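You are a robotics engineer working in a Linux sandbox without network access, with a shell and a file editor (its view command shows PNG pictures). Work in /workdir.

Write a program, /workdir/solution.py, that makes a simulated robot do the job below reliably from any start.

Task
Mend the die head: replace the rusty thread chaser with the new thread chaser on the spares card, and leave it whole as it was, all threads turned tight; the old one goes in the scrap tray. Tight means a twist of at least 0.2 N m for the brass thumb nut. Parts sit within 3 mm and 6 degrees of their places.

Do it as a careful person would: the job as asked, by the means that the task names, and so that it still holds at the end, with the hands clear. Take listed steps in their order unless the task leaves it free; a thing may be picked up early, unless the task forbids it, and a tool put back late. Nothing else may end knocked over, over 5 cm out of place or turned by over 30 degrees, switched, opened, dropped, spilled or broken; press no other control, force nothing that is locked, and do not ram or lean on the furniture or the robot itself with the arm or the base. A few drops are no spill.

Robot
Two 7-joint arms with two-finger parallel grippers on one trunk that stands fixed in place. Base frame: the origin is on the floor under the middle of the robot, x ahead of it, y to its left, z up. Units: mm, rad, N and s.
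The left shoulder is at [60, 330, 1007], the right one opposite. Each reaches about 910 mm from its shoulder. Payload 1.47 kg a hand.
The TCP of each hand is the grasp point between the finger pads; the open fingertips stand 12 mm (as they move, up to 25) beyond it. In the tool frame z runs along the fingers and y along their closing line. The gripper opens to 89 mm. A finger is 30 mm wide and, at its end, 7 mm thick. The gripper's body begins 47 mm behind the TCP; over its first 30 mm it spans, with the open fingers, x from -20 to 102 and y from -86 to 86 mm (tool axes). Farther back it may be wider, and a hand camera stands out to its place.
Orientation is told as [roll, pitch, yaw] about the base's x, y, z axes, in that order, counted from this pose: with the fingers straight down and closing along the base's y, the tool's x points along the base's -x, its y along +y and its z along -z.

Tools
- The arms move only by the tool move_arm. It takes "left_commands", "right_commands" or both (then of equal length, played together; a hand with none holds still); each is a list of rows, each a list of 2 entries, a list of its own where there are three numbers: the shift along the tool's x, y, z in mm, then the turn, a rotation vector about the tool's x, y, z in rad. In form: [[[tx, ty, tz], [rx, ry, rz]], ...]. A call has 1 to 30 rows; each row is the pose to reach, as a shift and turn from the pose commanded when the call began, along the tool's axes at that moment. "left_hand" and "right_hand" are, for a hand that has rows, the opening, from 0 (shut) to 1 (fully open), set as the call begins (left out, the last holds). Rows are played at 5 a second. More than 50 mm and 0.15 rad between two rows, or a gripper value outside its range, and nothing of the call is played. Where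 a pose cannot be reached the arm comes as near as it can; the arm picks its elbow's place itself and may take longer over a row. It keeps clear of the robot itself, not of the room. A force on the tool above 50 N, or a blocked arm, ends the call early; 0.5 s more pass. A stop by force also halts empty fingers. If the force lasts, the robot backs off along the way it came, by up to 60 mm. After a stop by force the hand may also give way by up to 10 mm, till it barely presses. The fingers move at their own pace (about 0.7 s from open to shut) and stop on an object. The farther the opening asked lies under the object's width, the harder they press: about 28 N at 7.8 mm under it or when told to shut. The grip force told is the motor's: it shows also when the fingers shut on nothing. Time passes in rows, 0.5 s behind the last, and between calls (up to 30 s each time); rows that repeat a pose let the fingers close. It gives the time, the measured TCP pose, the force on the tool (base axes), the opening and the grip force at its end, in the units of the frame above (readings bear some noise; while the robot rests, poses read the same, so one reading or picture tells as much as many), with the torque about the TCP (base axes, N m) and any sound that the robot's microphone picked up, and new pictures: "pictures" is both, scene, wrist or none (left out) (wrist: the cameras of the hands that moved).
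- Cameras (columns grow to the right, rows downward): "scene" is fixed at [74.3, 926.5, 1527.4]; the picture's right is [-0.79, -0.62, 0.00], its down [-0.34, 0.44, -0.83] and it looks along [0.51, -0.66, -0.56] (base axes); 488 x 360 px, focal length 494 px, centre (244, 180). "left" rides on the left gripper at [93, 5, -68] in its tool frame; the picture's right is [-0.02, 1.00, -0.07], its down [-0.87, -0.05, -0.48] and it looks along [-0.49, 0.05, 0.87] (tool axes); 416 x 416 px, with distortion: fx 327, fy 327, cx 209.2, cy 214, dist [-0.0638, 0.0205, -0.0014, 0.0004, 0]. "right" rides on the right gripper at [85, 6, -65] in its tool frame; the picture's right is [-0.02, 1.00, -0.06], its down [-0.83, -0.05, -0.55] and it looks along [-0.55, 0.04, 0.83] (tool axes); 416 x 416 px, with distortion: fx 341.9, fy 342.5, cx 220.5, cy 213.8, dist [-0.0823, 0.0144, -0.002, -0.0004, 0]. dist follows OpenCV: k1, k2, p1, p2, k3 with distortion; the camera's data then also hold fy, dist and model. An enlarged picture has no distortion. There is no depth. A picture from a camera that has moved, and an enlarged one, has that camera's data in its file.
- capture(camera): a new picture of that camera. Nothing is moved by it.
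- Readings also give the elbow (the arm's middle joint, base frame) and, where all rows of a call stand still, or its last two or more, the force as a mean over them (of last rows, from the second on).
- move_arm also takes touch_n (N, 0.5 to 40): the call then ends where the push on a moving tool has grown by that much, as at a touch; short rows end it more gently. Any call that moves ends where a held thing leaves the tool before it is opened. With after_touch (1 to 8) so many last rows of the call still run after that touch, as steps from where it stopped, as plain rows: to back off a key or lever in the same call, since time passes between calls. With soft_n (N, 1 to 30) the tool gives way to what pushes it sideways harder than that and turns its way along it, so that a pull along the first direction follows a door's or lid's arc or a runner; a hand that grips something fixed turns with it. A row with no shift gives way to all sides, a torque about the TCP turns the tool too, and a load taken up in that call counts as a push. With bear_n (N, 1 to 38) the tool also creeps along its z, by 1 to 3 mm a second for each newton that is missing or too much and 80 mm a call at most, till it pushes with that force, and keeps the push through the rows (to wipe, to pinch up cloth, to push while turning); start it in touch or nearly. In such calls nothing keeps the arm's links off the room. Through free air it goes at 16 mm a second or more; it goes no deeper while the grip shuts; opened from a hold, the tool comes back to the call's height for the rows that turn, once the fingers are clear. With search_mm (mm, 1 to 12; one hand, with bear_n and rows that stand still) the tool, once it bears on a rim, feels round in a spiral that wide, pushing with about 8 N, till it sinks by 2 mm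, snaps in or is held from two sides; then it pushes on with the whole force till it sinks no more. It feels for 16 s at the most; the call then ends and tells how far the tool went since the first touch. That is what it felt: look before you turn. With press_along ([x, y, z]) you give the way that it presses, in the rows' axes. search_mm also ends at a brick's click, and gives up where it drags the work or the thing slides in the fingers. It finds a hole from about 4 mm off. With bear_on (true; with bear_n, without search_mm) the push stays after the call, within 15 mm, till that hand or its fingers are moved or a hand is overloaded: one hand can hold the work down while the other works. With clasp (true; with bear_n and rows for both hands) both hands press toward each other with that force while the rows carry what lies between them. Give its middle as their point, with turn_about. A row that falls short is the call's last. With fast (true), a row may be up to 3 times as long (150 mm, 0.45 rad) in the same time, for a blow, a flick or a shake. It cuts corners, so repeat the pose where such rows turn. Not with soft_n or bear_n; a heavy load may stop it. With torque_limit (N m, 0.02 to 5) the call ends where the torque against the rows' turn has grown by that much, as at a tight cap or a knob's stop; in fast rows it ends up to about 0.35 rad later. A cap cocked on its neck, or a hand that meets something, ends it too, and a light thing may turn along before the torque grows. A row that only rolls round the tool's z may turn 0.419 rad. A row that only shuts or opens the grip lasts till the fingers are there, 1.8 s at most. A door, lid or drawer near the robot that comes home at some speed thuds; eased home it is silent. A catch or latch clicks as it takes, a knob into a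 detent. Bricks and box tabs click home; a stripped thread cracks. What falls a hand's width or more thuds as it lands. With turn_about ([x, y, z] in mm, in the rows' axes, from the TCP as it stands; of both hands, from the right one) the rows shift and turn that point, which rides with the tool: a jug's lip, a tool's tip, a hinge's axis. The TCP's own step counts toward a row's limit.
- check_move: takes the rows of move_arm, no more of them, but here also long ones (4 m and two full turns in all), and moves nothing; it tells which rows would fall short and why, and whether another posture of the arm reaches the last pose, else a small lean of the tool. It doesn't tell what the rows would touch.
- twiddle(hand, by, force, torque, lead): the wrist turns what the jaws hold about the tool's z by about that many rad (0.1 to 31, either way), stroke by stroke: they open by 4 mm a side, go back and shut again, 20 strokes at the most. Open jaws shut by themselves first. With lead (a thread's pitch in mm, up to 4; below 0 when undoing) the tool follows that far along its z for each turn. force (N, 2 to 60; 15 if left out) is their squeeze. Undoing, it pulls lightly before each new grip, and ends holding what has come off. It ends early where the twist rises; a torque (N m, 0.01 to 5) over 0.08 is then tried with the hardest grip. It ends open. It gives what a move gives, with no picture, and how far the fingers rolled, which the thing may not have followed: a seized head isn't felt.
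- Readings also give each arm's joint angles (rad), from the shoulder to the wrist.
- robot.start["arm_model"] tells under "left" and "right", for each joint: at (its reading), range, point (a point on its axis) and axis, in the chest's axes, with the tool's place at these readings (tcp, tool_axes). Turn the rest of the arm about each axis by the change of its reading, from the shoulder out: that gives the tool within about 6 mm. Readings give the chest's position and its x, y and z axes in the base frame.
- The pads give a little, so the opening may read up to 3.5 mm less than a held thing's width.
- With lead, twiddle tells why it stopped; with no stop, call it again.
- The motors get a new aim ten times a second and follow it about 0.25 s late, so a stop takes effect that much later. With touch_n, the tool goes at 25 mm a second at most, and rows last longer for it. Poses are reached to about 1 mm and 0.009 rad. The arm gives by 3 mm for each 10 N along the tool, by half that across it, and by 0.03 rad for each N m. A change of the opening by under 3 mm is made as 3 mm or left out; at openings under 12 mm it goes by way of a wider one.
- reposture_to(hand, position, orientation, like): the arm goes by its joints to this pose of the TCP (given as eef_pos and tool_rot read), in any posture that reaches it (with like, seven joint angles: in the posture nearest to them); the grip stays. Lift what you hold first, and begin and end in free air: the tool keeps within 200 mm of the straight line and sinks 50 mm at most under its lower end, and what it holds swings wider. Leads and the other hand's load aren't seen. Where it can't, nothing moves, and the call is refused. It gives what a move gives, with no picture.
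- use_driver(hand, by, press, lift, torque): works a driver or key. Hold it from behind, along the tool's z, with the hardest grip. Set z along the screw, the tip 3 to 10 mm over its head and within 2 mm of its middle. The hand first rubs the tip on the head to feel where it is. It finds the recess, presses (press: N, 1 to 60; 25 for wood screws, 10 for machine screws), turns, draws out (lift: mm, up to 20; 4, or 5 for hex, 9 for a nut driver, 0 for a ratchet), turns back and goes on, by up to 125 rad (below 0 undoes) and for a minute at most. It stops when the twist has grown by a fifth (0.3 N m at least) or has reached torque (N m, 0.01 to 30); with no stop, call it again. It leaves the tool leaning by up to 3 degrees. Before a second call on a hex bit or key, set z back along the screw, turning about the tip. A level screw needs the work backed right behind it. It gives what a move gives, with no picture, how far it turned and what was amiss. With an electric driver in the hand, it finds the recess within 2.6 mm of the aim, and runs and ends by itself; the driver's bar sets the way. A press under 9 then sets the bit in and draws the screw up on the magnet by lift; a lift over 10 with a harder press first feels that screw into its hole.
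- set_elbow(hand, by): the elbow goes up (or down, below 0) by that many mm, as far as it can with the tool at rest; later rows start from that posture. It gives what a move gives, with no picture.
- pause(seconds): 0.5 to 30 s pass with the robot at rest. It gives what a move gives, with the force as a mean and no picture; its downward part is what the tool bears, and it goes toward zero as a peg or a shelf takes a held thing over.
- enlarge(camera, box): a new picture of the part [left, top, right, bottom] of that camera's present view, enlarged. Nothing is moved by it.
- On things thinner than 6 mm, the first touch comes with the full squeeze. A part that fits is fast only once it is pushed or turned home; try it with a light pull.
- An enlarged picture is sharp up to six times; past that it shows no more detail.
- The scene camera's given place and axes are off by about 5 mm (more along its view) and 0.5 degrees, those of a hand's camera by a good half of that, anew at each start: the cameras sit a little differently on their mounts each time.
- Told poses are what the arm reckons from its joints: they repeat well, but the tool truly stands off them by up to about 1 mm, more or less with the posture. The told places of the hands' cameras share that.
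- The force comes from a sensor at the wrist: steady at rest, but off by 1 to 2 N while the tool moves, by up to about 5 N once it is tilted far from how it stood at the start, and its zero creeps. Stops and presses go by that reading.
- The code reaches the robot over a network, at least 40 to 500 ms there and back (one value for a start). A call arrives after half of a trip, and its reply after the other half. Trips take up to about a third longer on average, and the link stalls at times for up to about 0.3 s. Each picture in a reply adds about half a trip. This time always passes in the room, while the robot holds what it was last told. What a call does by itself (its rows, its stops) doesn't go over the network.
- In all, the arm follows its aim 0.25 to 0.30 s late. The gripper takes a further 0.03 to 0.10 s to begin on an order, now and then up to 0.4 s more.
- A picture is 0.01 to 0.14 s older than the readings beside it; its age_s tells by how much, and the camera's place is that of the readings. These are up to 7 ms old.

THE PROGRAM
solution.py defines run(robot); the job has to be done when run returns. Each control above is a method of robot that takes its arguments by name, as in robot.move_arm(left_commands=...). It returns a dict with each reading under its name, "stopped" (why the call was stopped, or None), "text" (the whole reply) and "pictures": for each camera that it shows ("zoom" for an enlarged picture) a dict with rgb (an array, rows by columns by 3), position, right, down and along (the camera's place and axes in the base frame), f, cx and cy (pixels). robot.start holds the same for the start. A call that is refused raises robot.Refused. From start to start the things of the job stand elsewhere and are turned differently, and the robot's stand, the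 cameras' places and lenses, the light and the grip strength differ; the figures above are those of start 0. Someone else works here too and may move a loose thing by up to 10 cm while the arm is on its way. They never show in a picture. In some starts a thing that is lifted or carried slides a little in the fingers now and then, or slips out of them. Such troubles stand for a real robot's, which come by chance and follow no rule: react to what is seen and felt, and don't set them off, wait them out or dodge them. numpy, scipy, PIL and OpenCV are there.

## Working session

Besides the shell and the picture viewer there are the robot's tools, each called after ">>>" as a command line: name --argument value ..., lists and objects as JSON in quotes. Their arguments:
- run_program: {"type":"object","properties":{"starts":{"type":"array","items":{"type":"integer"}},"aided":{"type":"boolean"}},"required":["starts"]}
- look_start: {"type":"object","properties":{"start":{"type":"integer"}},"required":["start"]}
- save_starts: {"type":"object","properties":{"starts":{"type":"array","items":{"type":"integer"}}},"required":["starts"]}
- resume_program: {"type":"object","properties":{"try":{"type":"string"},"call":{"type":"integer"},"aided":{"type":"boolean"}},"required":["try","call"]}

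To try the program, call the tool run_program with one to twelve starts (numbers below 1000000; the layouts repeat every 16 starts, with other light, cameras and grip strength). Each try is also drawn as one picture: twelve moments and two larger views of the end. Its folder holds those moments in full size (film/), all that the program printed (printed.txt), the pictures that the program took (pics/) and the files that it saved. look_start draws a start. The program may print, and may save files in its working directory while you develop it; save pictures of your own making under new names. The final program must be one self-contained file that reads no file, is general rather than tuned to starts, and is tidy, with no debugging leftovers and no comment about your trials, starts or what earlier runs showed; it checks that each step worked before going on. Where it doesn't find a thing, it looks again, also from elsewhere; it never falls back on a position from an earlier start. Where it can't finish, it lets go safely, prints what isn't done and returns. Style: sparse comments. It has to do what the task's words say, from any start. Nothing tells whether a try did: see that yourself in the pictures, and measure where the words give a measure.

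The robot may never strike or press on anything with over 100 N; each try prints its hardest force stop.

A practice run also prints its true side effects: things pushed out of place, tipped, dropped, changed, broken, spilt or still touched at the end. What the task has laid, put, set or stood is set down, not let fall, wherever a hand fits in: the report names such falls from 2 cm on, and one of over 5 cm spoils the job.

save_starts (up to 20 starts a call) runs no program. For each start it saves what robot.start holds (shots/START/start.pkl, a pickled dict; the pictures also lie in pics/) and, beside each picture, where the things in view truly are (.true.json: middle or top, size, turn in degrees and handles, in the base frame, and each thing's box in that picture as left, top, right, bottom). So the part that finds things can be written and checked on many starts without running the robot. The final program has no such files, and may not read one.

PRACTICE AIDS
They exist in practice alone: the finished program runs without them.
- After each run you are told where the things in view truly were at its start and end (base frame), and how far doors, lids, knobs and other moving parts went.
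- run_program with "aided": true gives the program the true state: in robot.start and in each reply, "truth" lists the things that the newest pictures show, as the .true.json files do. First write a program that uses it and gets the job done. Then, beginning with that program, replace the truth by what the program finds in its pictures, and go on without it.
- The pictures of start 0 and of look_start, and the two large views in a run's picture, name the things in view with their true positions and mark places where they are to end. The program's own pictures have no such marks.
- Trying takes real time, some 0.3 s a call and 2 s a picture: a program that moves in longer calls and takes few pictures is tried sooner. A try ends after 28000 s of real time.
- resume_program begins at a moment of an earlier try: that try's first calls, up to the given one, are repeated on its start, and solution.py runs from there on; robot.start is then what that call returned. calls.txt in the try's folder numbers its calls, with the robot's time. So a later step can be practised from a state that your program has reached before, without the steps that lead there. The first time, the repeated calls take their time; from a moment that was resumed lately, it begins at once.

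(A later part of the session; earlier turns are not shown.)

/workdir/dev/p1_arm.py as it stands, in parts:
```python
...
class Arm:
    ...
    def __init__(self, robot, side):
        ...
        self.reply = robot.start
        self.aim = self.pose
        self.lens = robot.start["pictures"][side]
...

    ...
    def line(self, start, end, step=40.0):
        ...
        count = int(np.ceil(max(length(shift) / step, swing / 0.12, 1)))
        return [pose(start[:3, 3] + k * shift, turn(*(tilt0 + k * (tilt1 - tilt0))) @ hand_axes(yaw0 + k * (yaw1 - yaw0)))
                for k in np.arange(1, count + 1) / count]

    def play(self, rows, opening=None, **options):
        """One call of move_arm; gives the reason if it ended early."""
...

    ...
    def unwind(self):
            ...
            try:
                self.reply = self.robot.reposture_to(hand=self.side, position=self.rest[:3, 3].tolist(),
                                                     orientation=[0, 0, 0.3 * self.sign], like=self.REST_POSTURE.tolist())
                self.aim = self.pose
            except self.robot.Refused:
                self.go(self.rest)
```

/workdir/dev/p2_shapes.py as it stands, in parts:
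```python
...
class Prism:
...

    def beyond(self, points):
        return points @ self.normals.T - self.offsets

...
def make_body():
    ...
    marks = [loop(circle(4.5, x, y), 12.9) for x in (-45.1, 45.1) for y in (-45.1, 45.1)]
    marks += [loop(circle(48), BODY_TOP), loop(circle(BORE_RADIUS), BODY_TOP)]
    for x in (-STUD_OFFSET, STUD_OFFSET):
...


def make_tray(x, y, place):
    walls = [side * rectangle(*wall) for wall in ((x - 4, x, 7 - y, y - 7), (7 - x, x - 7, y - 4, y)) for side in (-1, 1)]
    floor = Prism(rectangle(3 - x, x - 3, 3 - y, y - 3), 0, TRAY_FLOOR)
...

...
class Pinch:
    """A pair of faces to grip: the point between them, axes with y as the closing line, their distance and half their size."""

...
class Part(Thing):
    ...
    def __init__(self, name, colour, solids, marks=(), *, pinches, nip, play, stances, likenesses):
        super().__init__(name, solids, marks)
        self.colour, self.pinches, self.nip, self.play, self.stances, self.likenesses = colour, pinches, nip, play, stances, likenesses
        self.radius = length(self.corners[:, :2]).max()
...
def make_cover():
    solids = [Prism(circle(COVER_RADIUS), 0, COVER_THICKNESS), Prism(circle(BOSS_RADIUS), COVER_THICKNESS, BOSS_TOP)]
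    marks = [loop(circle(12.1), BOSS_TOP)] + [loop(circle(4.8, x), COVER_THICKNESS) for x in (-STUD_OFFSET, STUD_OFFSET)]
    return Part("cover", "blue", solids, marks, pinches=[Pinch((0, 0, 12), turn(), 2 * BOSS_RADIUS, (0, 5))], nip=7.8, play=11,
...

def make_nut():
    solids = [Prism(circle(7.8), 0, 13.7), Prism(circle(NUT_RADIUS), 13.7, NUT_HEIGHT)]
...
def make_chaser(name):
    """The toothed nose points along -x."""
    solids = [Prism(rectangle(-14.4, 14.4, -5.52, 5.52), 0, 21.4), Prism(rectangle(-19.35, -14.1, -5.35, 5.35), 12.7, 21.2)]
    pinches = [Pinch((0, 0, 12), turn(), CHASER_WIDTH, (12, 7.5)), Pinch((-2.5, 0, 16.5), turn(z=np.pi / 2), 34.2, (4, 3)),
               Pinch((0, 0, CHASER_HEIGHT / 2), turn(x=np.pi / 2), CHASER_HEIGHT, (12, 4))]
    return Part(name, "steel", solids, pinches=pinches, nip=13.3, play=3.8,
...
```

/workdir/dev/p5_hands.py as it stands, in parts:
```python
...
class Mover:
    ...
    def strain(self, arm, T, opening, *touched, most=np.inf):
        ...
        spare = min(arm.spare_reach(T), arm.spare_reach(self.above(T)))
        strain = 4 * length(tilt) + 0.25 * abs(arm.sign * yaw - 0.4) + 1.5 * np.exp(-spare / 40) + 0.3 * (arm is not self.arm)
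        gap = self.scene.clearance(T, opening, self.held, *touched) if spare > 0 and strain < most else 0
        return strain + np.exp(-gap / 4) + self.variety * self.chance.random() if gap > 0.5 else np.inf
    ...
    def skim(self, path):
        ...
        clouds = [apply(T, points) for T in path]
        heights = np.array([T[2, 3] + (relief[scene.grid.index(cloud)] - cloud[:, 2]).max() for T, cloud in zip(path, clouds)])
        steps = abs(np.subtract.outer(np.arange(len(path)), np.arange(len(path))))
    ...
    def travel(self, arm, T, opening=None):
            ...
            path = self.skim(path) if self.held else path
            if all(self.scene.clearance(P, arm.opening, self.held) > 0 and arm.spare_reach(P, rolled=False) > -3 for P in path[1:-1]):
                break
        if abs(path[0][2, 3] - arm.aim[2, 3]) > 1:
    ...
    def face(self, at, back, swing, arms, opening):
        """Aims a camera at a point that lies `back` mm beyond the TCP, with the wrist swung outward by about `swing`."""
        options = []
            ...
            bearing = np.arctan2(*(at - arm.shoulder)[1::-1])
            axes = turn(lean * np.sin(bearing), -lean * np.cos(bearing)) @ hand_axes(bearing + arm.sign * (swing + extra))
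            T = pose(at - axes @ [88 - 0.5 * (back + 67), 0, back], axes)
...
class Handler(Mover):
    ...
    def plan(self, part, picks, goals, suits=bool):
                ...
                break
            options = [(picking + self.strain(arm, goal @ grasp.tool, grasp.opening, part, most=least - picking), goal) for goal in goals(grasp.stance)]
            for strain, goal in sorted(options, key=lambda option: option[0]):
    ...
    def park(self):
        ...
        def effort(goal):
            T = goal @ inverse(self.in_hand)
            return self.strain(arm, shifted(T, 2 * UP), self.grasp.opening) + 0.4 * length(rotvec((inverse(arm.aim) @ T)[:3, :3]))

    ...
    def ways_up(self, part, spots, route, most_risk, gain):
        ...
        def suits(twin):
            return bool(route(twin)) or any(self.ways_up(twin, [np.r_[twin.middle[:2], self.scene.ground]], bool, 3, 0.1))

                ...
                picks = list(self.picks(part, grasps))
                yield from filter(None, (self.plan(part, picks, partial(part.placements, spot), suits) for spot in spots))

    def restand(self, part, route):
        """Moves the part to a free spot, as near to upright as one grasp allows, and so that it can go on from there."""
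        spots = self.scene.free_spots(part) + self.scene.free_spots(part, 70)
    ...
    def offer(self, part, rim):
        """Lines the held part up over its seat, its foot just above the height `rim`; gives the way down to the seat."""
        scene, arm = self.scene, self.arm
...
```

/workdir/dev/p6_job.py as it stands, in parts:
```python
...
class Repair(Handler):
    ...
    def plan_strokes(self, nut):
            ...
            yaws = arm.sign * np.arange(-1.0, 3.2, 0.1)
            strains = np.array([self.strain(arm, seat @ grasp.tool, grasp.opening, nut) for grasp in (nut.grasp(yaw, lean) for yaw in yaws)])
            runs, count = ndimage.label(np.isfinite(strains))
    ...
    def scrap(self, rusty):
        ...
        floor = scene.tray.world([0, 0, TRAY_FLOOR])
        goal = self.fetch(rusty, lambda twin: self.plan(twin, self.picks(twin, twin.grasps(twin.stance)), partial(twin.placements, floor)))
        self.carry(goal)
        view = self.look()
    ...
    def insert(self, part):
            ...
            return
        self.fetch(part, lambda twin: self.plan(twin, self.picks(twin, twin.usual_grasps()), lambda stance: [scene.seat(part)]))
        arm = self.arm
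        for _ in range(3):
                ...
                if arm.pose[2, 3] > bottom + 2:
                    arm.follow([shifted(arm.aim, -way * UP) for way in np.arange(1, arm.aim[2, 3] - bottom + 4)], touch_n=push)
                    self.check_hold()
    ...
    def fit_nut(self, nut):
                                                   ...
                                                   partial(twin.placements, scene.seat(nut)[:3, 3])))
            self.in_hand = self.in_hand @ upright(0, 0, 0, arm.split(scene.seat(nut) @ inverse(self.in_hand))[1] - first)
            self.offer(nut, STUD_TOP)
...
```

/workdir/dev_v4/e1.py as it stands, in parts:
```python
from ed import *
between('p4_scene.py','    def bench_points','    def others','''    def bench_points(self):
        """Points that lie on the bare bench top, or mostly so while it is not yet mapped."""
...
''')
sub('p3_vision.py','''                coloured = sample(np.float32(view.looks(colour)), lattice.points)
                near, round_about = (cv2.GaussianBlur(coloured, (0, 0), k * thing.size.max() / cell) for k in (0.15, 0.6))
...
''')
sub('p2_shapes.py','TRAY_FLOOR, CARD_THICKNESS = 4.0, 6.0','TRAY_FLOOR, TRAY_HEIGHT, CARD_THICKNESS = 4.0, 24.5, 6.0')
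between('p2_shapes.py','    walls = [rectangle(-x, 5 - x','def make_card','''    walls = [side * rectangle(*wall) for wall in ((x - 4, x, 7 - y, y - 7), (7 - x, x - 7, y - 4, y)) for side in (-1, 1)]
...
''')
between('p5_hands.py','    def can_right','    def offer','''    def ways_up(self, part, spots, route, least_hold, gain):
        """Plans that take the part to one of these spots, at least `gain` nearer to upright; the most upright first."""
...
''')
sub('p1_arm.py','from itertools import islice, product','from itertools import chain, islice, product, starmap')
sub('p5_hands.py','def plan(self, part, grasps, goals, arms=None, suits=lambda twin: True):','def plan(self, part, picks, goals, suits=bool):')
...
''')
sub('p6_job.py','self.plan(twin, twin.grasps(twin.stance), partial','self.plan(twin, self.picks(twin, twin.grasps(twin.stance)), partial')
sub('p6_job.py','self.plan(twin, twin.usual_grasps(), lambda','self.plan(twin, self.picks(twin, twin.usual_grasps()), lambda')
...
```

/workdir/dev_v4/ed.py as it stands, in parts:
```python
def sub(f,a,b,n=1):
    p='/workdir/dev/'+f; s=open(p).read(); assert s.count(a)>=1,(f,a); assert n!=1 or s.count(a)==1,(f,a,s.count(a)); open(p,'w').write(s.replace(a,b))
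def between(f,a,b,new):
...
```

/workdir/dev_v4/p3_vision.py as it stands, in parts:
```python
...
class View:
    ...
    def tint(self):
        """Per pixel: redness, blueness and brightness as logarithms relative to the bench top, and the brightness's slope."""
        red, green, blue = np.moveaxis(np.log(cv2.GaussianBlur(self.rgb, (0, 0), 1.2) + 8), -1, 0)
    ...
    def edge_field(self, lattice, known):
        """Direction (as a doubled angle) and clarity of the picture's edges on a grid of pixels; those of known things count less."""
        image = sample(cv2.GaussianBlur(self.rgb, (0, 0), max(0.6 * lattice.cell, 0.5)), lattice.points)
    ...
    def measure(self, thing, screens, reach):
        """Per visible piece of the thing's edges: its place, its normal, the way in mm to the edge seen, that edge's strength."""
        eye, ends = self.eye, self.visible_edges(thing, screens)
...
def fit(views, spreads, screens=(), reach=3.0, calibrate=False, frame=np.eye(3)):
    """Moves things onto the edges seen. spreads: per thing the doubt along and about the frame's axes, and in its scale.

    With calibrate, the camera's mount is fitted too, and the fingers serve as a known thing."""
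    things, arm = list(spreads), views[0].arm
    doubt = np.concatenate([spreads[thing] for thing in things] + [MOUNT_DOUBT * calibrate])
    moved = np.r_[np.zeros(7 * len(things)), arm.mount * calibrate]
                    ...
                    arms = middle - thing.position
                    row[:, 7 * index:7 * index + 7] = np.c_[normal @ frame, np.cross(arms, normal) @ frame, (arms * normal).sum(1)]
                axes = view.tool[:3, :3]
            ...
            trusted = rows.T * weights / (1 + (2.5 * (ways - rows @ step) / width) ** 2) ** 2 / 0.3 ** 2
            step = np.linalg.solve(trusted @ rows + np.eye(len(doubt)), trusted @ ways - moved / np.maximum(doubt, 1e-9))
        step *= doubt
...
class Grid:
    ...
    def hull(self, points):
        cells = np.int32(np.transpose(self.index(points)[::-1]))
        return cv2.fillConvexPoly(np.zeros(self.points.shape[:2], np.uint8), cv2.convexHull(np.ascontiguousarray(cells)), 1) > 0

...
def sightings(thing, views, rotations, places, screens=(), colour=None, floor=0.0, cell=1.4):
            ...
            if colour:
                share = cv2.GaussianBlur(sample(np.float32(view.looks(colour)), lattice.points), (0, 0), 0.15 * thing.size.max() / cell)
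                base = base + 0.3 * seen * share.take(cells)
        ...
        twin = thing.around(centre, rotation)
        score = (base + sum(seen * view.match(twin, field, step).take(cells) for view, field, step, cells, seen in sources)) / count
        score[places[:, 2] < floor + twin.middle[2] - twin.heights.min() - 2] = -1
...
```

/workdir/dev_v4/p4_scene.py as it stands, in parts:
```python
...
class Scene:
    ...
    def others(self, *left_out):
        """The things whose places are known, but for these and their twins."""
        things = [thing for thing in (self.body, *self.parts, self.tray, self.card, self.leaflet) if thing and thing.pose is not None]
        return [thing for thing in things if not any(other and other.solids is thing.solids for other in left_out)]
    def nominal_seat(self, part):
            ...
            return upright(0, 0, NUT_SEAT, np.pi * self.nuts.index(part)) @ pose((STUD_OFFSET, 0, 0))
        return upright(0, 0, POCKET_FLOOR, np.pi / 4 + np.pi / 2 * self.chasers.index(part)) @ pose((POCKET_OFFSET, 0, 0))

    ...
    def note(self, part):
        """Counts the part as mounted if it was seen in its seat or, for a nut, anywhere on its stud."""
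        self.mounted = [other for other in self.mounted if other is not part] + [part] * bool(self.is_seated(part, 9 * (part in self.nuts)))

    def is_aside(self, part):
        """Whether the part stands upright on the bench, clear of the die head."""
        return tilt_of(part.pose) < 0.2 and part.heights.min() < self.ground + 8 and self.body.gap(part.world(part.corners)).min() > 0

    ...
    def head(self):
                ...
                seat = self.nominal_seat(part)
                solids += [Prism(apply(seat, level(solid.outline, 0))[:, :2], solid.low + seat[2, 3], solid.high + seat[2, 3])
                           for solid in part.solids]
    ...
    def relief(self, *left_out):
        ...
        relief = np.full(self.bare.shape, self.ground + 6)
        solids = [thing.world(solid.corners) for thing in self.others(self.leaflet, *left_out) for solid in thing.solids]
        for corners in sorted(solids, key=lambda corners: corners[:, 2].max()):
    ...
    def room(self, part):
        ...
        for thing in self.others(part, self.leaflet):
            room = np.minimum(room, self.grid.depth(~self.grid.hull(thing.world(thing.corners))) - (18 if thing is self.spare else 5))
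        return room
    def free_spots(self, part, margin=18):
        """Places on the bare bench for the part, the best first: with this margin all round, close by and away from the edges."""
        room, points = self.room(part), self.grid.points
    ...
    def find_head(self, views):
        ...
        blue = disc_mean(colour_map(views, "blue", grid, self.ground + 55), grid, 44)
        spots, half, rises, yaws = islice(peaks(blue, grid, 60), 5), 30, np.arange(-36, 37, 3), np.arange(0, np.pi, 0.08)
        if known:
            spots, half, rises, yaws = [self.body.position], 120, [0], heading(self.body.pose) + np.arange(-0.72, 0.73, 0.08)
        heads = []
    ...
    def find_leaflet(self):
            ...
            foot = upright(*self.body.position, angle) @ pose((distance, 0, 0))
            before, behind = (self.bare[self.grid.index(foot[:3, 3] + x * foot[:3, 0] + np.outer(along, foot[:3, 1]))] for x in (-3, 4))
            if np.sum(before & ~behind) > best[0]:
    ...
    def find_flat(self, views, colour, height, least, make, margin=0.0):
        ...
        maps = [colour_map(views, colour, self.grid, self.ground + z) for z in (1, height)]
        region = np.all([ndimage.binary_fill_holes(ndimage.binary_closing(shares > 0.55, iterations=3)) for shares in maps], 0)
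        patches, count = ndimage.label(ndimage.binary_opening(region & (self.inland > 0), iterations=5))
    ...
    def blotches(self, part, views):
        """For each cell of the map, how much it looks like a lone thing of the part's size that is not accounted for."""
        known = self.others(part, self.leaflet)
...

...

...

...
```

```bash
cd /workdir/dev; python3 - <<'E'
from ed import *
def line(f, start, new):
    p='/workdir/dev/'+f; L=open(p).read().split('\n'); I=[i for i,l in enumerate(L) if l.strip().startswith(start)]
    assert len(I)==1,(f,start,I); i=I[0]; ind=L[i][:len(L[i])-len(L[i].lstrip())]
    L[i:i+1]=[ind+l if l else l for l in new.split('\n')]; open(p,'w').write('\n'.join(L))
f='p1_arm.py'
between(f,'        return [pose(start[:3, 3] + k * shift','    def play(','''        steps = zip(*(np.linspace(a, b, count + 1)[1:] for a, b in ((0, shift), (tilt0, tilt1), (yaw0, yaw1))))
        return [pose(start[:3, 3] + way, turn(*tilt) @ hand_axes(yaw)) for way, tilt, yaw in steps]

''')
between(f,'                self.reply = self.robot.reposture_to','                self.aim = self.pose','''                self.reply = self.robot.reposture_to(hand=self.side, position=self.rest[:3, 3].tolist(),
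                                                     orientation=[0, 0, 0.3 * self.sign],
                                                     like=self.REST_POSTURE.tolist())
''')
f='p2_shapes.py'
line(f,'walls = [side *','''walls = rectangle(x - 4, x, 7 - y, y - 7), rectangle(7 - x, x - 7, y - 4, y)
walls = [side * wall for wall in walls for side in (-1, 1)]''')
line(f,'"""A pair of faces to grip','"""Two faces to grip: the point between them, axes with y as the closing line, their distance and half size."""')
line(f,'self.colour, self.pinches','''self.colour, self.pinches, self.nip, self.play = colour, pinches, nip, play
self.stances, self.likenesses = stances, likenesses''')
between(f,'    marks = [loop(circle(12.1)','def make_nut','''    holes = [loop(circle(4.8, x), COVER_THICKNESS) for x in (-STUD_OFFSET, STUD_OFFSET)]
    return Part("cover", "blue", solids, [loop(circle(12.1), BOSS_TOP), *holes],
                pinches=[Pinch((0, 0, 12), turn(), 2 * BOSS_RADIUS, (0, 5))], nip=7.8, play=11,
                stances=[turn()], likenesses=[upright(0, 0, 0, yaw) for yaw in np.arange(1, 18) * np.pi / 18])


''')
line(f,'solids = [Prism(rectangle(-14.4','''solids = [Prism(rectangle(-14.4, 14.4, -5.52, 5.52), 0, 21.4),
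          Prism(rectangle(-19.35, -14.1, -5.35, 5.35), 12.7, 21.2)]''')
line(f,'pinches = [Pinch((0, 0, 12), turn(), CHASER','''pinches = [Pinch((0, 0, 12), turn(), CHASER_WIDTH, (12, 7.5)),
           Pinch((-2.5, 0, 16.5), turn(z=np.pi / 2), 34.2, (4, 3)),''')
f='p3_vision.py'
line(f,'"""Per pixel: redness','"""Per pixel: redness, blueness and brightness as logarithms relative to the bench, and the latter\'s slope."""')
line(f,'"""Direction (as a doubled','"""Doubled angle and clarity of the picture\'s edges on a grid of pixels; those of known things count less."""')
line(f,'"""Per visible piece of','"""Per visible piece of the thing\'s edges: place, normal, way in mm to the edge seen, that edge\'s strength."""')
between(f,'    """Moves things onto the edges seen.','    things, arm =','''    """Moves things onto the edges seen.

    spreads: per thing the doubt along and about the frame's axes, and in its scale.
    calibrate: the camera's mount is fitted too, and the fingers serve as a known thing."""
''')
line(f,'row[:, 7 * index:7 * index + 7] = np.c_','''slopes = np.c_[normal @ frame, np.cross(arms, normal) @ frame, (arms * normal).sum(1)]
row[:, 7 * index:7 * index + 7] = slopes''')
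line(f,'step = np.linalg.solve(trusted','''pull = trusted @ ways - moved / np.maximum(doubt, 1e-9)
step = np.linalg.solve(trusted @ rows + np.eye(len(doubt)), pull)''')
line(f,'return cv2.fillConvexPoly(np.zeros(self.points','''outline = cv2.convexHull(np.ascontiguousarray(cells))
return cv2.fillConvexPoly(np.zeros(self.points.shape[:2], np.uint8), outline, 1) > 0''')
line(f,'share = cv2.GaussianBlur(sample(','''share = sample(np.float32(view.looks(colour)), lattice.points)
share = cv2.GaussianBlur(share, (0, 0), 0.15 * thing.size.max() / cell)''')
line(f,'score = (base + sum(seen','''agreement = sum(seen * view.match(twin, field, step).take(cells) for view, field, step, cells, seen in sources)
score = (base + agreement) / count''')
f='p4_scene.py'
line(f,'things = [thing for thing in (self.body','''things = (self.body, *self.parts, self.tray, self.card, self.leaflet)
things = [thing for thing in things if thing and thing.pose is not None]''')
line(f,'return upright(0, 0, POCKET_FLOOR','''bearing = np.pi / 4 + np.pi / 2 * self.chasers.index(part)
return upright(0, 0, POCKET_FLOOR, bearing) @ pose((POCKET_OFFSET, 0, 0))''')
line(f,'self.mounted = [other for other in self.mounted if','''self.mounted = [other for other in self.mounted if other is not part]
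if self.is_seated(part, raised=9 if part in self.nuts else 0):
    self.mounted.append(part)''')
line(f,'return tilt_of(part.pose) < 0.2 and','''standing = tilt_of(part.pose) < 0.2 and part.heights.min() < self.ground + 8
return standing and self.body.gap(part.world(part.corners)).min() > 0''')
between(f,'                solids += [Prism(apply(seat','                marks += ','''                solids += [solid.moved(seat) for solid in part.solids]
''')
sub('p2_shapes.py','    def beyond(self, points):','''    def moved(self, T):
        return Prism(apply(T, level(self.outline, 0))[:, :2], self.low + T[2, 3], self.high + T[2, 3])

    def beyond(self, points):''')
line(f,'solids = [thing.world(solid.corners) for thing in self.others','''things = self.others(self.leaflet, *left_out)
solids = [thing.world(solid.corners) for thing in things for solid in thing.solids]''')
line(f,'room = np.minimum(room, self.grid.depth(~','''distance = self.grid.depth(~self.grid.hull(thing.world(thing.corners)))
room = np.minimum(room, distance - (18 if thing is self.spare else 5))''')
line(f,'"""Places on the bare bench for the part','"""Bare places for the part, the best first: with this margin all round, close by and away from the edges."""')
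line(f,'spots, half, rises, yaws = islice','''spots, half = islice(peaks(blue, grid, 60), 5), 30
rises, yaws = np.arange(-36, 37, 3), np.arange(0, np.pi, 0.08)''')
line(f,'spots, half, rises, yaws = [self.body','''spots, half = [self.body.position], 120
rises, yaws = [0], heading(self.body.pose) + np.arange(-0.72, 0.73, 0.08)''')
line(f,'before, behind = (self.bare[','''line = foot[:3, 3] + np.outer(along, foot[:3, 1])
before, behind = (self.bare[self.grid.index(line + x * foot[:3, 0])] for x in (-3, 4))''')
line(f,'region = np.all([ndimage.binary_fill_holes','''masks = [ndimage.binary_closing(shares > 0.55, iterations=3) for shares in maps]
region = np.all([ndimage.binary_fill_holes(mask) for mask in masks], 0)''')
line(f,'"""For each cell of the map, how much it looks','"""For each cell of the map, how much it looks like an unknown, lone thing of the part\'s size."""')
line(f,'return disc_mean(odd, self.grid, 0.5','''around = disc_mean(odd, self.grid, part.radius + 22, part.radius + 10)
return disc_mean(odd, self.grid, 0.5 * part.radius) - 1.5 * around''')
line(f,'"""Where on the bench the part may lie','"""Where the part may lie, by pictures from high up; every other place is chosen by its edges alone."""')
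line(f,'poses = (part.around(np.zeros(3), turn(z=yaw)','''yaws = np.arange(24) * np.pi / 12
poses = (part.around(np.zeros(3), turn(z=yaw) @ stance) for stance in part.stances for yaw in yaws)''')
line(f,'patches += [Grid(tile, 40, 1.4)','''tiles = Grid((690, self.body.position[1]), (160, 360), 80).points.reshape(-1, 2)
patches += [Grid(tile, 40, 1.4) for tile in tiles]''')
between(f,'        def best(count):','        for twin in best(14)','''        def ranking(weight):
            return sorted(scores, key=lambda twin: -scores[twin] - weight * blotches[self.grid.index(twin.middle)])

        def best(count):
            return list(islice(distinct(chain(*zip(ranking(1), ranking(0))), 30), count))

''')
line(f,'scores[twin] += max(self.likeliest','''proof, _ = self.likeliest([twin], views, 0.0)
scores[twin] += max(proof, 0.8 * support(twin, views, self.others(part, self.leaflet)))''')
line(f,'"""Whether the part is above the bench, and','"""Whether the part is above the bench, and what lies under the head\'s top is in a hollow or outside."""')
line(f,'"""How well the pictures bear the part out; zero','"""How well the pictures bear the part out; zero if it cannot lie so, barely shows, or has another colour."""')
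line(f,'proof, twin = self.likeliest([guess] + [','''twins = [guess] + [part.at(guess.pose @ likeness) for likeness in part.likenesses]
proof, twin = self.likeliest(twins, views, tilt)''')
f='p5_hands.py'
line(f,'strain = 4 * length(tilt)','''strain = 4 * length(tilt) + 0.25 * abs(arm.sign * yaw - 0.4) + 1.5 * np.exp(-spare / 40)
strain += 0.3 * (arm is not self.arm)''')
line(f,'heights = np.array([T[2, 3] + (relief','''lifts = [(relief[scene.grid.index(cloud)] - cloud[:, 2]).max() for cloud in clouds]
heights = np.array(path)[:, 2, 3] + lifts''')
line(f,'if all(self.scene.clearance(P, arm.opening','''if all(self.scene.clearance(P, arm.opening, self.held) > 0 and arm.spare_reach(P, rolled=False) > -3
       for P in path[1:-1]):''')
line(f,'"""Aims a camera at a point','"""Aims a camera at a point `back` mm beyond the TCP, with the wrist swung outward by about `swing`."""')
line(f,'axes = turn(lean * np.sin(bearing)','''yaw = bearing + arm.sign * (swing + extra)
axes = turn(lean * np.sin(bearing), -lean * np.cos(bearing)) @ hand_axes(yaw)''')
line(f,'options = [(picking + self.strain(arm, goal','''placing = partial(self.strain, arm, most=least - picking)
options = [(picking + placing(P @ grasp.tool, grasp.opening, part), P) for P in goals(grasp.stance)]''')
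line(f,'return self.strain(arm, shifted(T, 2 * UP)','''swing = length(rotvec((inverse(arm.aim) @ T)[:3, :3]))
return self.strain(arm, shifted(T, 2 * UP), self.grasp.opening) + 0.4 * swing''')
line(f,'return bool(route(twin)) or any(','''here = np.r_[twin.middle[:2], self.scene.ground]
return bool(route(twin)) or any(self.ways_up(twin, [here], bool, 3, 0.1))''')
line(f,'yield from filter(None, (self.plan(part, picks','''plans = (self.plan(part, picks, partial(part.placements, spot), suits) for spot in spots)
yield from filter(None, plans)''')
line(f,'"""Moves the part to a free spot, as near','"""Moves the part to a free spot from which it can go on, as near to upright as one grasp allows."""')
line(f,'"""Lines the held part up over','"""Lines the held part up over its seat, its foot just above `rim`; gives the way down to the seat."""')
f='p6_job.py'
line(f,'strains = np.array([self.strain(arm, seat','''grasps = [nut.grasp(yaw, lean) for yaw in yaws]
strains = np.array([self.strain(arm, seat @ grasp.tool, grasp.opening, nut) for grasp in grasps])''')
line(f,'goal = self.fetch(rusty, lambda twin','''goal = self.fetch(rusty, lambda twin: self.plan(twin, self.picks(twin, twin.grasps(twin.stance)),
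                                                partial(twin.placements, floor)))''')
line(f,'self.fetch(part, lambda twin','''self.fetch(part, lambda twin: self.plan(twin, self.picks(twin, twin.usual_grasps()),
                                        lambda stance: [scene.seat(part)]))''')
line(f,'arm.follow([shifted(arm.aim, -way * UP) for way in np.arange(1','''ways = np.arange(1, arm.aim[2, 3] - bottom + 4)
arm.follow([shifted(arm.aim, -way * UP) for way in ways], touch_n=push)''')
line(f,'self.in_hand = self.in_hand @ upright(0, 0, 0, arm.split','''_, yaw = arm.split(scene.seat(nut) @ inverse(self.in_hand))
self.in_hand = self.in_hand @ upright(0, 0, 0, yaw - first)''')
E
awk 'length>120{print FILENAME":"FNR": "length": "$0}' p[0-9]_*.py; ./build.sh final; python3 unused.py; ./build.sh; export OMP_NUM_THREADS=1; python3 t_plan.py 3 2 0
```

```text
1899 solution.py
local edges eye
[120, 120, 120, 120, 120, 119, 119, 119, 119, 119, 118, 118] 0
1959 solution.py
0 mb nut st 3 [607. 165.] gap 25 ['l w16 h2.4 t0.5>1.1 ->1.6', 'l w27 h6.0 t0.0>0.4 ->1.2', 'l w27 h5.9 t0.2>0.9 ->0.0'] 2s
0 chaser st 0 [567.  70.] gap 19 [] 0s
```

>>> run_program --starts '[111,118,120,121,122,123,124,125,126,127,128,129]'

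```text
start 111: the program ran to its end; ended at 1073 s after 563 calls; force stops 0; side effects: none; picture: runs/031_start111/film.png
truly, at the start (base frame, mm): die head body middle [626.0, 136.0, 760.0], turned -118.0 degrees; thread chaser middle [812.0, -104.0, 741.0], turned -145.0 degrees; die head cover middle [626.0, 136.0, 784.0], turned -118.0 degrees; brass thumb nut middle [643.0, 168.0, 793.0], turned 19.0 degrees; brass thumb nut middle [609.0, 103.0, 792.0], turned -118.0 degrees; scrap tray top [618.0, 353.0, 735.0], turned -95.0 degrees; spares card middle [665.0, -92.0, 734.0], turned -44.0 degrees; scrap tray middle [618.0, 353.0, 743.0], turned -95.0 degrees; leaflet middle [844.0, 157.0, 863.0], turned -97.0 degrees
truly, at the end (base frame, mm): die head body middle [626.0, 136.0, 760.0], turned -118.0 degrees; die head cover middle [626.0, 136.0, 784.0], turned -118.0 degrees; brass thumb nut middle [643.0, 168.0, 792.0], turned -75.0 degrees; brass thumb nut middle [609.0, 103.0, 792.0], turned 154.0 degrees; rusty thread chaser middle [620.0, 353.0, 745.0], turned 17.0 degrees; scrap tray top [618.0, 353.0, 735.0], turned -95.0 degrees; scrap tray middle [618.0, 353.0, 743.0], turned -95.0 degrees
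done: the die head is mended

start 118: the program ran to its end; ended at 1107 s after 554 calls; force stops 0; side effects: none; picture: runs/031_start118/film.png
truly, at the start (base frame, mm): die head body middle [646.0, -127.0, 769.0], turned -68.0 degrees; thread chaser middle [562.0, -1.0, 749.0], turned -99.0 degrees; thread chaser middle [622.0, -117.0, 775.0], turned 157.0 degrees; die head cover middle [645.0, -127.0, 794.0], turned -69.0 degrees; brass thumb nut middle [631.0, -91.0, 804.0], turned -83.0 degrees; brass thumb nut middle [660.0, -164.0, 804.0], turned -127.0 degrees; scrap tray top [686.0, 94.0, 742.0], turned -117.0 degrees; spares card middle [661.0, -309.0, 742.0], turned -53.0 degrees; scrap tray middle [686.0, 94.0, 750.0], turned -117.0 degrees
truly, at the end (base frame, mm): die head body middle [646.0, -127.0, 769.0], turned -68.0 degrees; thread chaser middle [635.0, -151.0, 775.0], turned -114.0 degrees; thread chaser middle [656.0, -104.0, 775.0], turned 66.0 degrees; thread chaser middle [622.0, -117.0, 775.0], turned 156.0 degrees; die head cover middle [645.0, -127.0, 794.0], turned -69.0 degrees; brass thumb nut middle [631.0, -91.0, 803.0], turned 50.0 degrees; brass thumb nut middle [660.0, -164.0, 803.0], turned 53.0 degrees; rusty thread chaser middle [690.0, 97.0, 753.0], turned 36.0 degrees; scrap tray top [686.0, 94.0, 742.0], turned -117.0 degrees; spares card middle [661.0, -309.0, 742.0], turned -53.0 degrees; scrap tray middle [686.0, 94.0, 750.0], turned -117.0 degrees
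mishap: the new thread chaser is no longer under the hand
done: the die head is mended

start 120: the program ran to its end; ended at 1087 s after 595 calls; force stops 0; side effects: none; picture: runs/031_start120/film.png
truly, at the start (base frame, mm): die head body middle [648.0, 70.0, 761.0], turned -105.0 degrees; thread chaser middle [626.0, 57.0, 766.0], turned -150.0 degrees; thread chaser middle [674.0, 185.0, 741.0], turned 121.0 degrees; die head cover middle [648.0, 70.0, 786.0], turned -105.0 degrees; brass thumb nut middle [659.0, 107.0, 794.0], turned -105.0 degrees; brass thumb nut middle [638.0, 32.0, 794.0], turned -105.0 degrees; scrap tray top [603.0, 322.0, 734.0], turned -74.0 degrees; spares card middle [643.0, -91.0, 733.0], turned -95.0 degrees; scrap tray middle [603.0, 322.0, 743.0], turned -74.0 degrees
truly, at the end (base frame, mm): die head body middle [648.0, 70.0, 761.0], turned -105.0 degrees; thread chaser middle [635.0, 92.0, 766.0], turned 120.0 degrees; die head cover middle [648.0, 71.0, 786.0], turned -105.0 degrees; brass thumb nut middle [658.0, 107.0, 794.0], turned -96.0 degrees; rusty thread chaser middle [606.0, 323.0, 745.0], turned 30.0 degrees; scrap tray top [603.0, 322.0, 734.0], turned -74.0 degrees; scrap tray middle [603.0, 322.0, 743.0], turned -74.0 degrees; spares card middle [636.0, -105.0, 733.0], turned -103.0 degrees
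mishap: the thumb nut slipped out of the fingers
mishap: the new thread chaser is no longer under the hand
done: the die head is mended

start 121: the program ran to its end; ended at 1232 s after 630 calls; force stops 0; side effects: none; picture: runs/031_start121/film.png
truly, at the start (base frame, mm): die head body middle [676.0, -2.0, 777.0], turned -160.0 degrees; thread chaser middle [652.0, 8.0, 783.0], turned 155.0 degrees; thread chaser middle [676.0, -233.0, 757.0], turned -156.0 degrees; die head cover middle [676.0, -3.0, 802.0], turned -160.0 degrees; brass thumb nut middle [712.0, 11.0, 811.0], turned -160.0 degrees; brass thumb nut middle [639.0, -16.0, 812.0], turned 123.0 degrees; scrap tray top [672.0, 239.0, 751.0], turned 18.0 degrees; scrap tray middle [672.0, 239.0, 759.0], turned 18.0 degrees; spares card middle [616.0, -165.0, 750.0], turned -69.0 degrees
truly, at the end (base frame, mm): die head body middle [676.0, -2.0, 777.0], turned -160.0 degrees; die head cover middle [676.0, -2.0, 802.0], turned -160.0 degrees; brass thumb nut middle [712.0, 11.0, 811.0], turned -134.0 degrees; brass thumb nut middle [639.0, -16.0, 811.0], turned 98.0 degrees; rusty thread chaser middle [673.0, 240.0, 761.0], turned 35.0 degrees; scrap tray top [672.0, 239.0, 751.0], turned 18.0 degrees; spares card middle [616.0, -165.0, 750.0], turned -69.0 degrees; scrap tray middle [672.0, 239.0, 759.0], turned 18.0 degrees
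mishap: the thumb nut is no longer under the hand
done: the die head is mended

start 122: the program ran to its end; ended at 1528 s after 858 calls; force stops 0; side effects: none; picture: runs/031_start122/film.png
truly, at the start (base frame, mm): die head body middle [640.0, -26.0, 767.0], turned -109.0 degrees; thread chaser middle [617.0, -37.0, 773.0], turned -154.0 degrees; thread chaser middle [726.0, 65.0, 748.0], turned -77.0 degrees; die head cover middle [640.0, -26.0, 792.0], turned -109.0 degrees; brass thumb nut middle [653.0, 10.0, 802.0], turned -128.0 degrees; brass thumb nut middle [628.0, -62.0, 800.0], turned -109.0 degrees; scrap tray top [646.0, 174.0, 741.0], turned -58.0 degrees; spares card middle [622.0, -258.0, 741.0], turned -39.0 degrees
truly, at the end (base frame, mm): die head body middle [640.0, -26.0, 767.0], turned -109.0 degrees; thread chaser middle [663.0, -14.0, 773.0], turned 26.0 degrees; die head cover middle [640.0, -26.0, 792.0], turned -109.0 degrees; brass thumb nut middle [653.0, 10.0, 800.0], turned -43.0 degrees; brass thumb nut middle [628.0, -62.0, 801.0], turned 109.0 degrees; rusty thread chaser middle [645.0, 173.0, 752.0], turned -156.0 degrees; scrap tray top [646.0, 174.0, 741.0], turned -58.0 degrees; spares card middle [622.0, -258.0, 741.0], turned -39.0 degrees; scrap tray middle [646.0, 174.0, 750.0], turned -58.0 degrees
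mishap: the rusty thread chaser did not reach the tray's floor
mishap: the rusty thread chaser did not reach the tray's floor
mishap: the rusty thread chaser slipped out of the fingers
mishap: the rusty thread chaser did not reach the tray's floor
mishap: the rusty thread chaser did not reach the tray's floor
mishap: the rusty thread chaser is no longer under the hand
mishap: the rusty thread chaser did not reach the tray's floor
mishap: the rusty thread chaser did not reach the tray's floor
mishap: the rusty thread chaser did not reach the tray's floor
given up: too many mishaps
done: the die head is mended

start 123: the program ran to its end; ended at 937 s after 479 calls; force stops 0; side effects: none; picture: runs/031_start123/film.png
truly, at the start (base frame, mm): die head body middle [679.0, 16.0, 763.0], turned -75.0 degrees; thread chaser middle [667.0, -6.0, 768.0], turned -120.0 degrees; thread chaser middle [592.0, -46.0, 744.0], turned -64.0 degrees; thread chaser middle [658.0, 28.0, 768.0], turned 150.0 degrees; die head cover middle [679.0, 16.0, 787.0], turned -75.0 degrees; brass thumb nut middle [670.0, 52.0, 797.0], turned 4.0 degrees; brass thumb nut middle [689.0, -21.0, 797.0], turned 33.0 degrees; scrap tray top [626.0, 230.0, 737.0], turned -103.0 degrees; spares card middle [692.0, -143.0, 736.0], turned -111.0 degrees; scrap tray middle [626.0, 230.0, 745.0], turned -103.0 degrees
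truly, at the end (base frame, mm): die head body middle [679.0, 15.0, 763.0], turned -75.0 degrees; thread chaser middle [658.0, 28.0, 768.0], turned 150.0 degrees; die head cover middle [680.0, 15.0, 787.0], turned -75.0 degrees; brass thumb nut middle [670.0, 52.0, 796.0], turned 29.0 degrees; brass thumb nut middle [689.0, -21.0, 796.0], turned 59.0 degrees; rusty thread chaser middle [627.0, 229.0, 748.0], turned 30.0 degrees; scrap tray top [626.0, 230.0, 737.0], turned -103.0 degrees; scrap tray middle [626.0, 230.0, 745.0], turned -103.0 degrees; spares card middle [692.0, -143.0, 736.0], turned -111.0 degrees
done: the die head is mended

start 124: the program ran to its end; ended at 945 s after 572 calls; force stops 0; side effects: none; picture: runs/031_start124/film.png
truly, at the start (base frame, mm): die head body middle [660.0, 27.0, 759.0], turned -124.0 degrees; thread chaser middle [636.0, 22.0, 765.0], turned -169.0 degrees; thread chaser middle [631.0, -85.0, 741.0], turned -54.0 degrees; die head cover middle [660.0, 27.0, 783.0], turned -124.0 degrees; brass thumb nut middle [681.0, 58.0, 793.0], turned -177.0 degrees; brass thumb nut middle [640.0, -4.0, 794.0], turned 165.0 degrees; scrap tray top [607.0, 179.0, 734.0], turned -59.0 degrees; spares card middle [619.0, -159.0, 733.0], turned -95.0 degrees; scrap tray middle [607.0, 179.0, 742.0], turned -59.0 degrees
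truly, at the end (base frame, mm): die head body middle [660.0, 27.0, 759.0], turned -124.0 degrees; thread chaser middle [655.0, 51.0, 765.0], turned 101.0 degrees; die head cover middle [660.0, 26.0, 783.0], turned -124.0 degrees; brass thumb nut middle [681.0, 58.0, 792.0], turned 21.0 degrees; brass thumb nut middle [640.0, -4.0, 792.0], turned 119.0 degrees; rusty thread chaser middle [608.0, 178.0, 745.0], turned 12.0 degrees; scrap tray top [607.0, 179.0, 734.0], turned -59.0 degrees; scrap tray middle [607.0, 179.0, 742.0], turned -59.0 degrees; spares card middle [619.0, -159.0, 733.0], turned -95.0 degrees
done: the die head is mended

start 125: the program ran to its end; ended at 1184 s after 599 calls; force stops 0; side effects: none; picture: runs/031_start125/film.png
truly, at the start (base frame, mm): die head body middle [713.0, -99.0, 770.0], turned -80.0 degrees; thread chaser middle [699.0, -119.0, 775.0], turned -125.0 degrees; thread chaser middle [599.0, -160.0, 751.0], turned 148.0 degrees; die head cover middle [714.0, -99.0, 794.0], turned -80.0 degrees; brass thumb nut middle [707.0, -62.0, 802.0], turned -80.0 degrees; brass thumb nut middle [720.0, -135.0, 803.0], turned 118.0 degrees; scrap tray top [687.0, 163.0, 745.0], turned -96.0 degrees; spares card middle [710.0, -263.0, 744.0], turned -106.0 degrees; scrap tray middle [687.0, 163.0, 753.0], turned -96.0 degrees; leaflet middle [928.0, -107.0, 884.0], turned -94.0 degrees
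truly, at the end (base frame, mm): die head body middle [713.0, -99.0, 770.0], turned -80.0 degrees; die head cover middle [713.0, -99.0, 794.0], turned -81.0 degrees; brass thumb nut middle [720.0, -135.0, 803.0], turned -3.0 degrees; rusty thread chaser middle [689.0, 164.0, 755.0], turned 25.0 degrees; scrap tray top [687.0, 163.0, 745.0], turned -96.0 degrees; spares card middle [710.0, -263.0, 744.0], turned -106.0 degrees; scrap tray middle [687.0, 163.0, 753.0], turned -96.0 degrees
mishap: the new thread chaser is no longer under the hand
done: the die head is mended

start 126: the program ran to its end; ended at 1077 s after 540 calls; force stops 0; side effects: none; picture: runs/031_start126/film.png
truly, at the start (base frame, mm): die head body middle [660.0, -109.0, 766.0], turned -64.0 degrees; thread chaser middle [591.0, 9.0, 747.0], turned -125.0 degrees; thread chaser middle [637.0, -102.0, 771.0], turned 161.0 degrees; die head cover middle [660.0, -109.0, 790.0], turned -64.0 degrees; brass thumb nut middle [644.0, -76.0, 798.0], turned -64.0 degrees; brass thumb nut middle [677.0, -142.0, 800.0], turned 55.0 degrees; scrap tray top [684.0, 61.0, 741.0], turned -92.0 degrees; spares card middle [635.0, -341.0, 740.0], turned -42.0 degrees; scrap tray middle [684.0, 61.0, 749.0], turned -92.0 degrees
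truly, at the end (base frame, mm): die head body middle [660.0, -109.0, 766.0], turned -64.0 degrees; thread chaser middle [652.0, -132.0, 771.0], turned -109.0 degrees; thread chaser middle [638.0, -102.0, 771.0], turned 161.0 degrees; die head cover middle [660.0, -109.0, 790.0], turned -64.0 degrees; brass thumb nut middle [644.0, -76.0, 798.0], turned -34.0 degrees; brass thumb nut middle [677.0, -143.0, 798.0], turned -5.0 degrees; rusty thread chaser middle [687.0, 63.0, 751.0], turned -139.0 degrees; scrap tray top [684.0, 61.0, 741.0], turned -92.0 degrees; spares card middle [635.0, -341.0, 740.0], turned -42.0 degrees
done: the die head is mended

start 127: the program ran to its end; ended at 1036 s after 575 calls; force stops 0; side effects: none; picture: runs/031_start127/film.png
truly, at the start (base frame, mm): die head body middle [626.0, 136.0, 760.0], turned -118.0 degrees; thread chaser middle [602.0, 128.0, 765.0], turned -163.0 degrees; thread chaser middle [812.0, -104.0, 741.0], turned -145.0 degrees; die head cover middle [626.0, 136.0, 784.0], turned -118.0 degrees; brass thumb nut middle [643.0, 168.0, 793.0], turned 19.0 degrees; brass thumb nut middle [609.0, 103.0, 792.0], turned -118.0 degrees; scrap tray top [618.0, 353.0, 735.0], turned -95.0 degrees; spares card middle [665.0, -92.0, 734.0], turned -44.0 degrees; scrap tray middle [618.0, 353.0, 743.0], turned -95.0 degrees
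truly, at the end (base frame, mm): die head body middle [626.0, 136.0, 760.0], turned -117.0 degrees; die head cover middle [626.0, 136.0, 784.0], turned -118.0 degrees; brass thumb nut middle [643.0, 169.0, 792.0], turned -84.0 degrees; brass thumb nut middle [609.0, 103.0, 792.0], turned -148.0 degrees; rusty thread chaser middle [621.0, 354.0, 745.0], turned 18.0 degrees; scrap tray top [618.0, 353.0, 735.0], turned -95.0 degrees; scrap tray middle [618.0, 353.0, 743.0], turned -95.0 degrees; spares card middle [665.0, -92.0, 734.0], turned -44.0 degrees
mishap: the thumb nut slipped out of the fingers
done: the die head is mended

start 128: the program ran to its end; ended at 1039 s after 583 calls; force stops 0; side effects: none; picture: runs/031_start128/film.png
truly, at the start (base frame, mm): die head body middle [676.0, 87.0, 768.0], turned -113.0 degrees; thread chaser middle [719.0, -47.0, 749.0], turned -174.0 degrees; thread chaser middle [666.0, 111.0, 774.0], turned 112.0 degrees; die head cover middle [676.0, 87.0, 794.0], turned -112.0 degrees; brass thumb nut middle [691.0, 123.0, 805.0], turned 144.0 degrees; brass thumb nut middle [660.0, 50.0, 802.0], turned -113.0 degrees; scrap tray top [601.0, 297.0, 742.0], turned 119.0 degrees; spares card middle [577.0, -103.0, 741.0], turned -126.0 degrees; scrap tray middle [601.0, 297.0, 750.0], turned 119.0 degrees
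truly, at the end (base frame, mm): die head body middle [675.0, 87.0, 768.0], turned -113.0 degrees; thread chaser middle [665.0, 110.0, 774.0], turned 112.0 degrees; die head cover middle [676.0, 87.0, 794.0], turned -113.0 degrees; brass thumb nut middle [690.0, 123.0, 802.0], turned -13.0 degrees; rusty thread chaser middle [603.0, 298.0, 753.0], turned 23.0 degrees; scrap tray top [601.0, 297.0, 742.0], turned 119.0 degrees; scrap tray middle [601.0, 297.0, 750.0], turned 119.0 degrees
mishap: the new thread chaser is no longer under the hand
done: the die head is mended

start 129: the program ran to its end; ended at 1042 s after 625 calls; force stops 0; side effects: none; picture: runs/031_start129/film.png
truly, at the start (base frame, mm): die head body middle [671.0, 36.0, 774.0], turned -124.0 degrees; thread chaser middle [654.0, -231.0, 754.0], turned 71.0 degrees; die head cover middle [671.0, 36.0, 799.0], turned -124.0 degrees; brass thumb nut middle [693.0, 68.0, 808.0], turned -17.0 degrees; brass thumb nut middle [649.0, 4.0, 808.0], turned -33.0 degrees; scrap tray top [663.0, 190.0, 748.0], turned -106.0 degrees; spares card middle [609.0, -146.0, 747.0], turned -99.0 degrees; scrap tray middle [663.0, 190.0, 756.0], turned -106.0 degrees
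truly, at the end (base frame, mm): die head body middle [671.0, 36.0, 774.0], turned -124.0 degrees; die head cover middle [671.0, 36.0, 799.0], turned -125.0 degrees; brass thumb nut middle [693.0, 68.0, 807.0], turned 46.0 degrees; brass thumb nut middle [649.0, 4.0, 808.0], turned 38.0 degrees; rusty thread chaser middle [664.0, 191.0, 758.0], turned -169.0 degrees; scrap tray top [663.0, 190.0, 748.0], turned -106.0 degrees; spares card middle [609.0, -146.0, 747.0], turned -99.0 degrees; scrap tray middle [663.0, 190.0, 756.0], turned -106.0 degrees
mishap: the thumb nut slipped out of the fingers
done: the die head is mended
```

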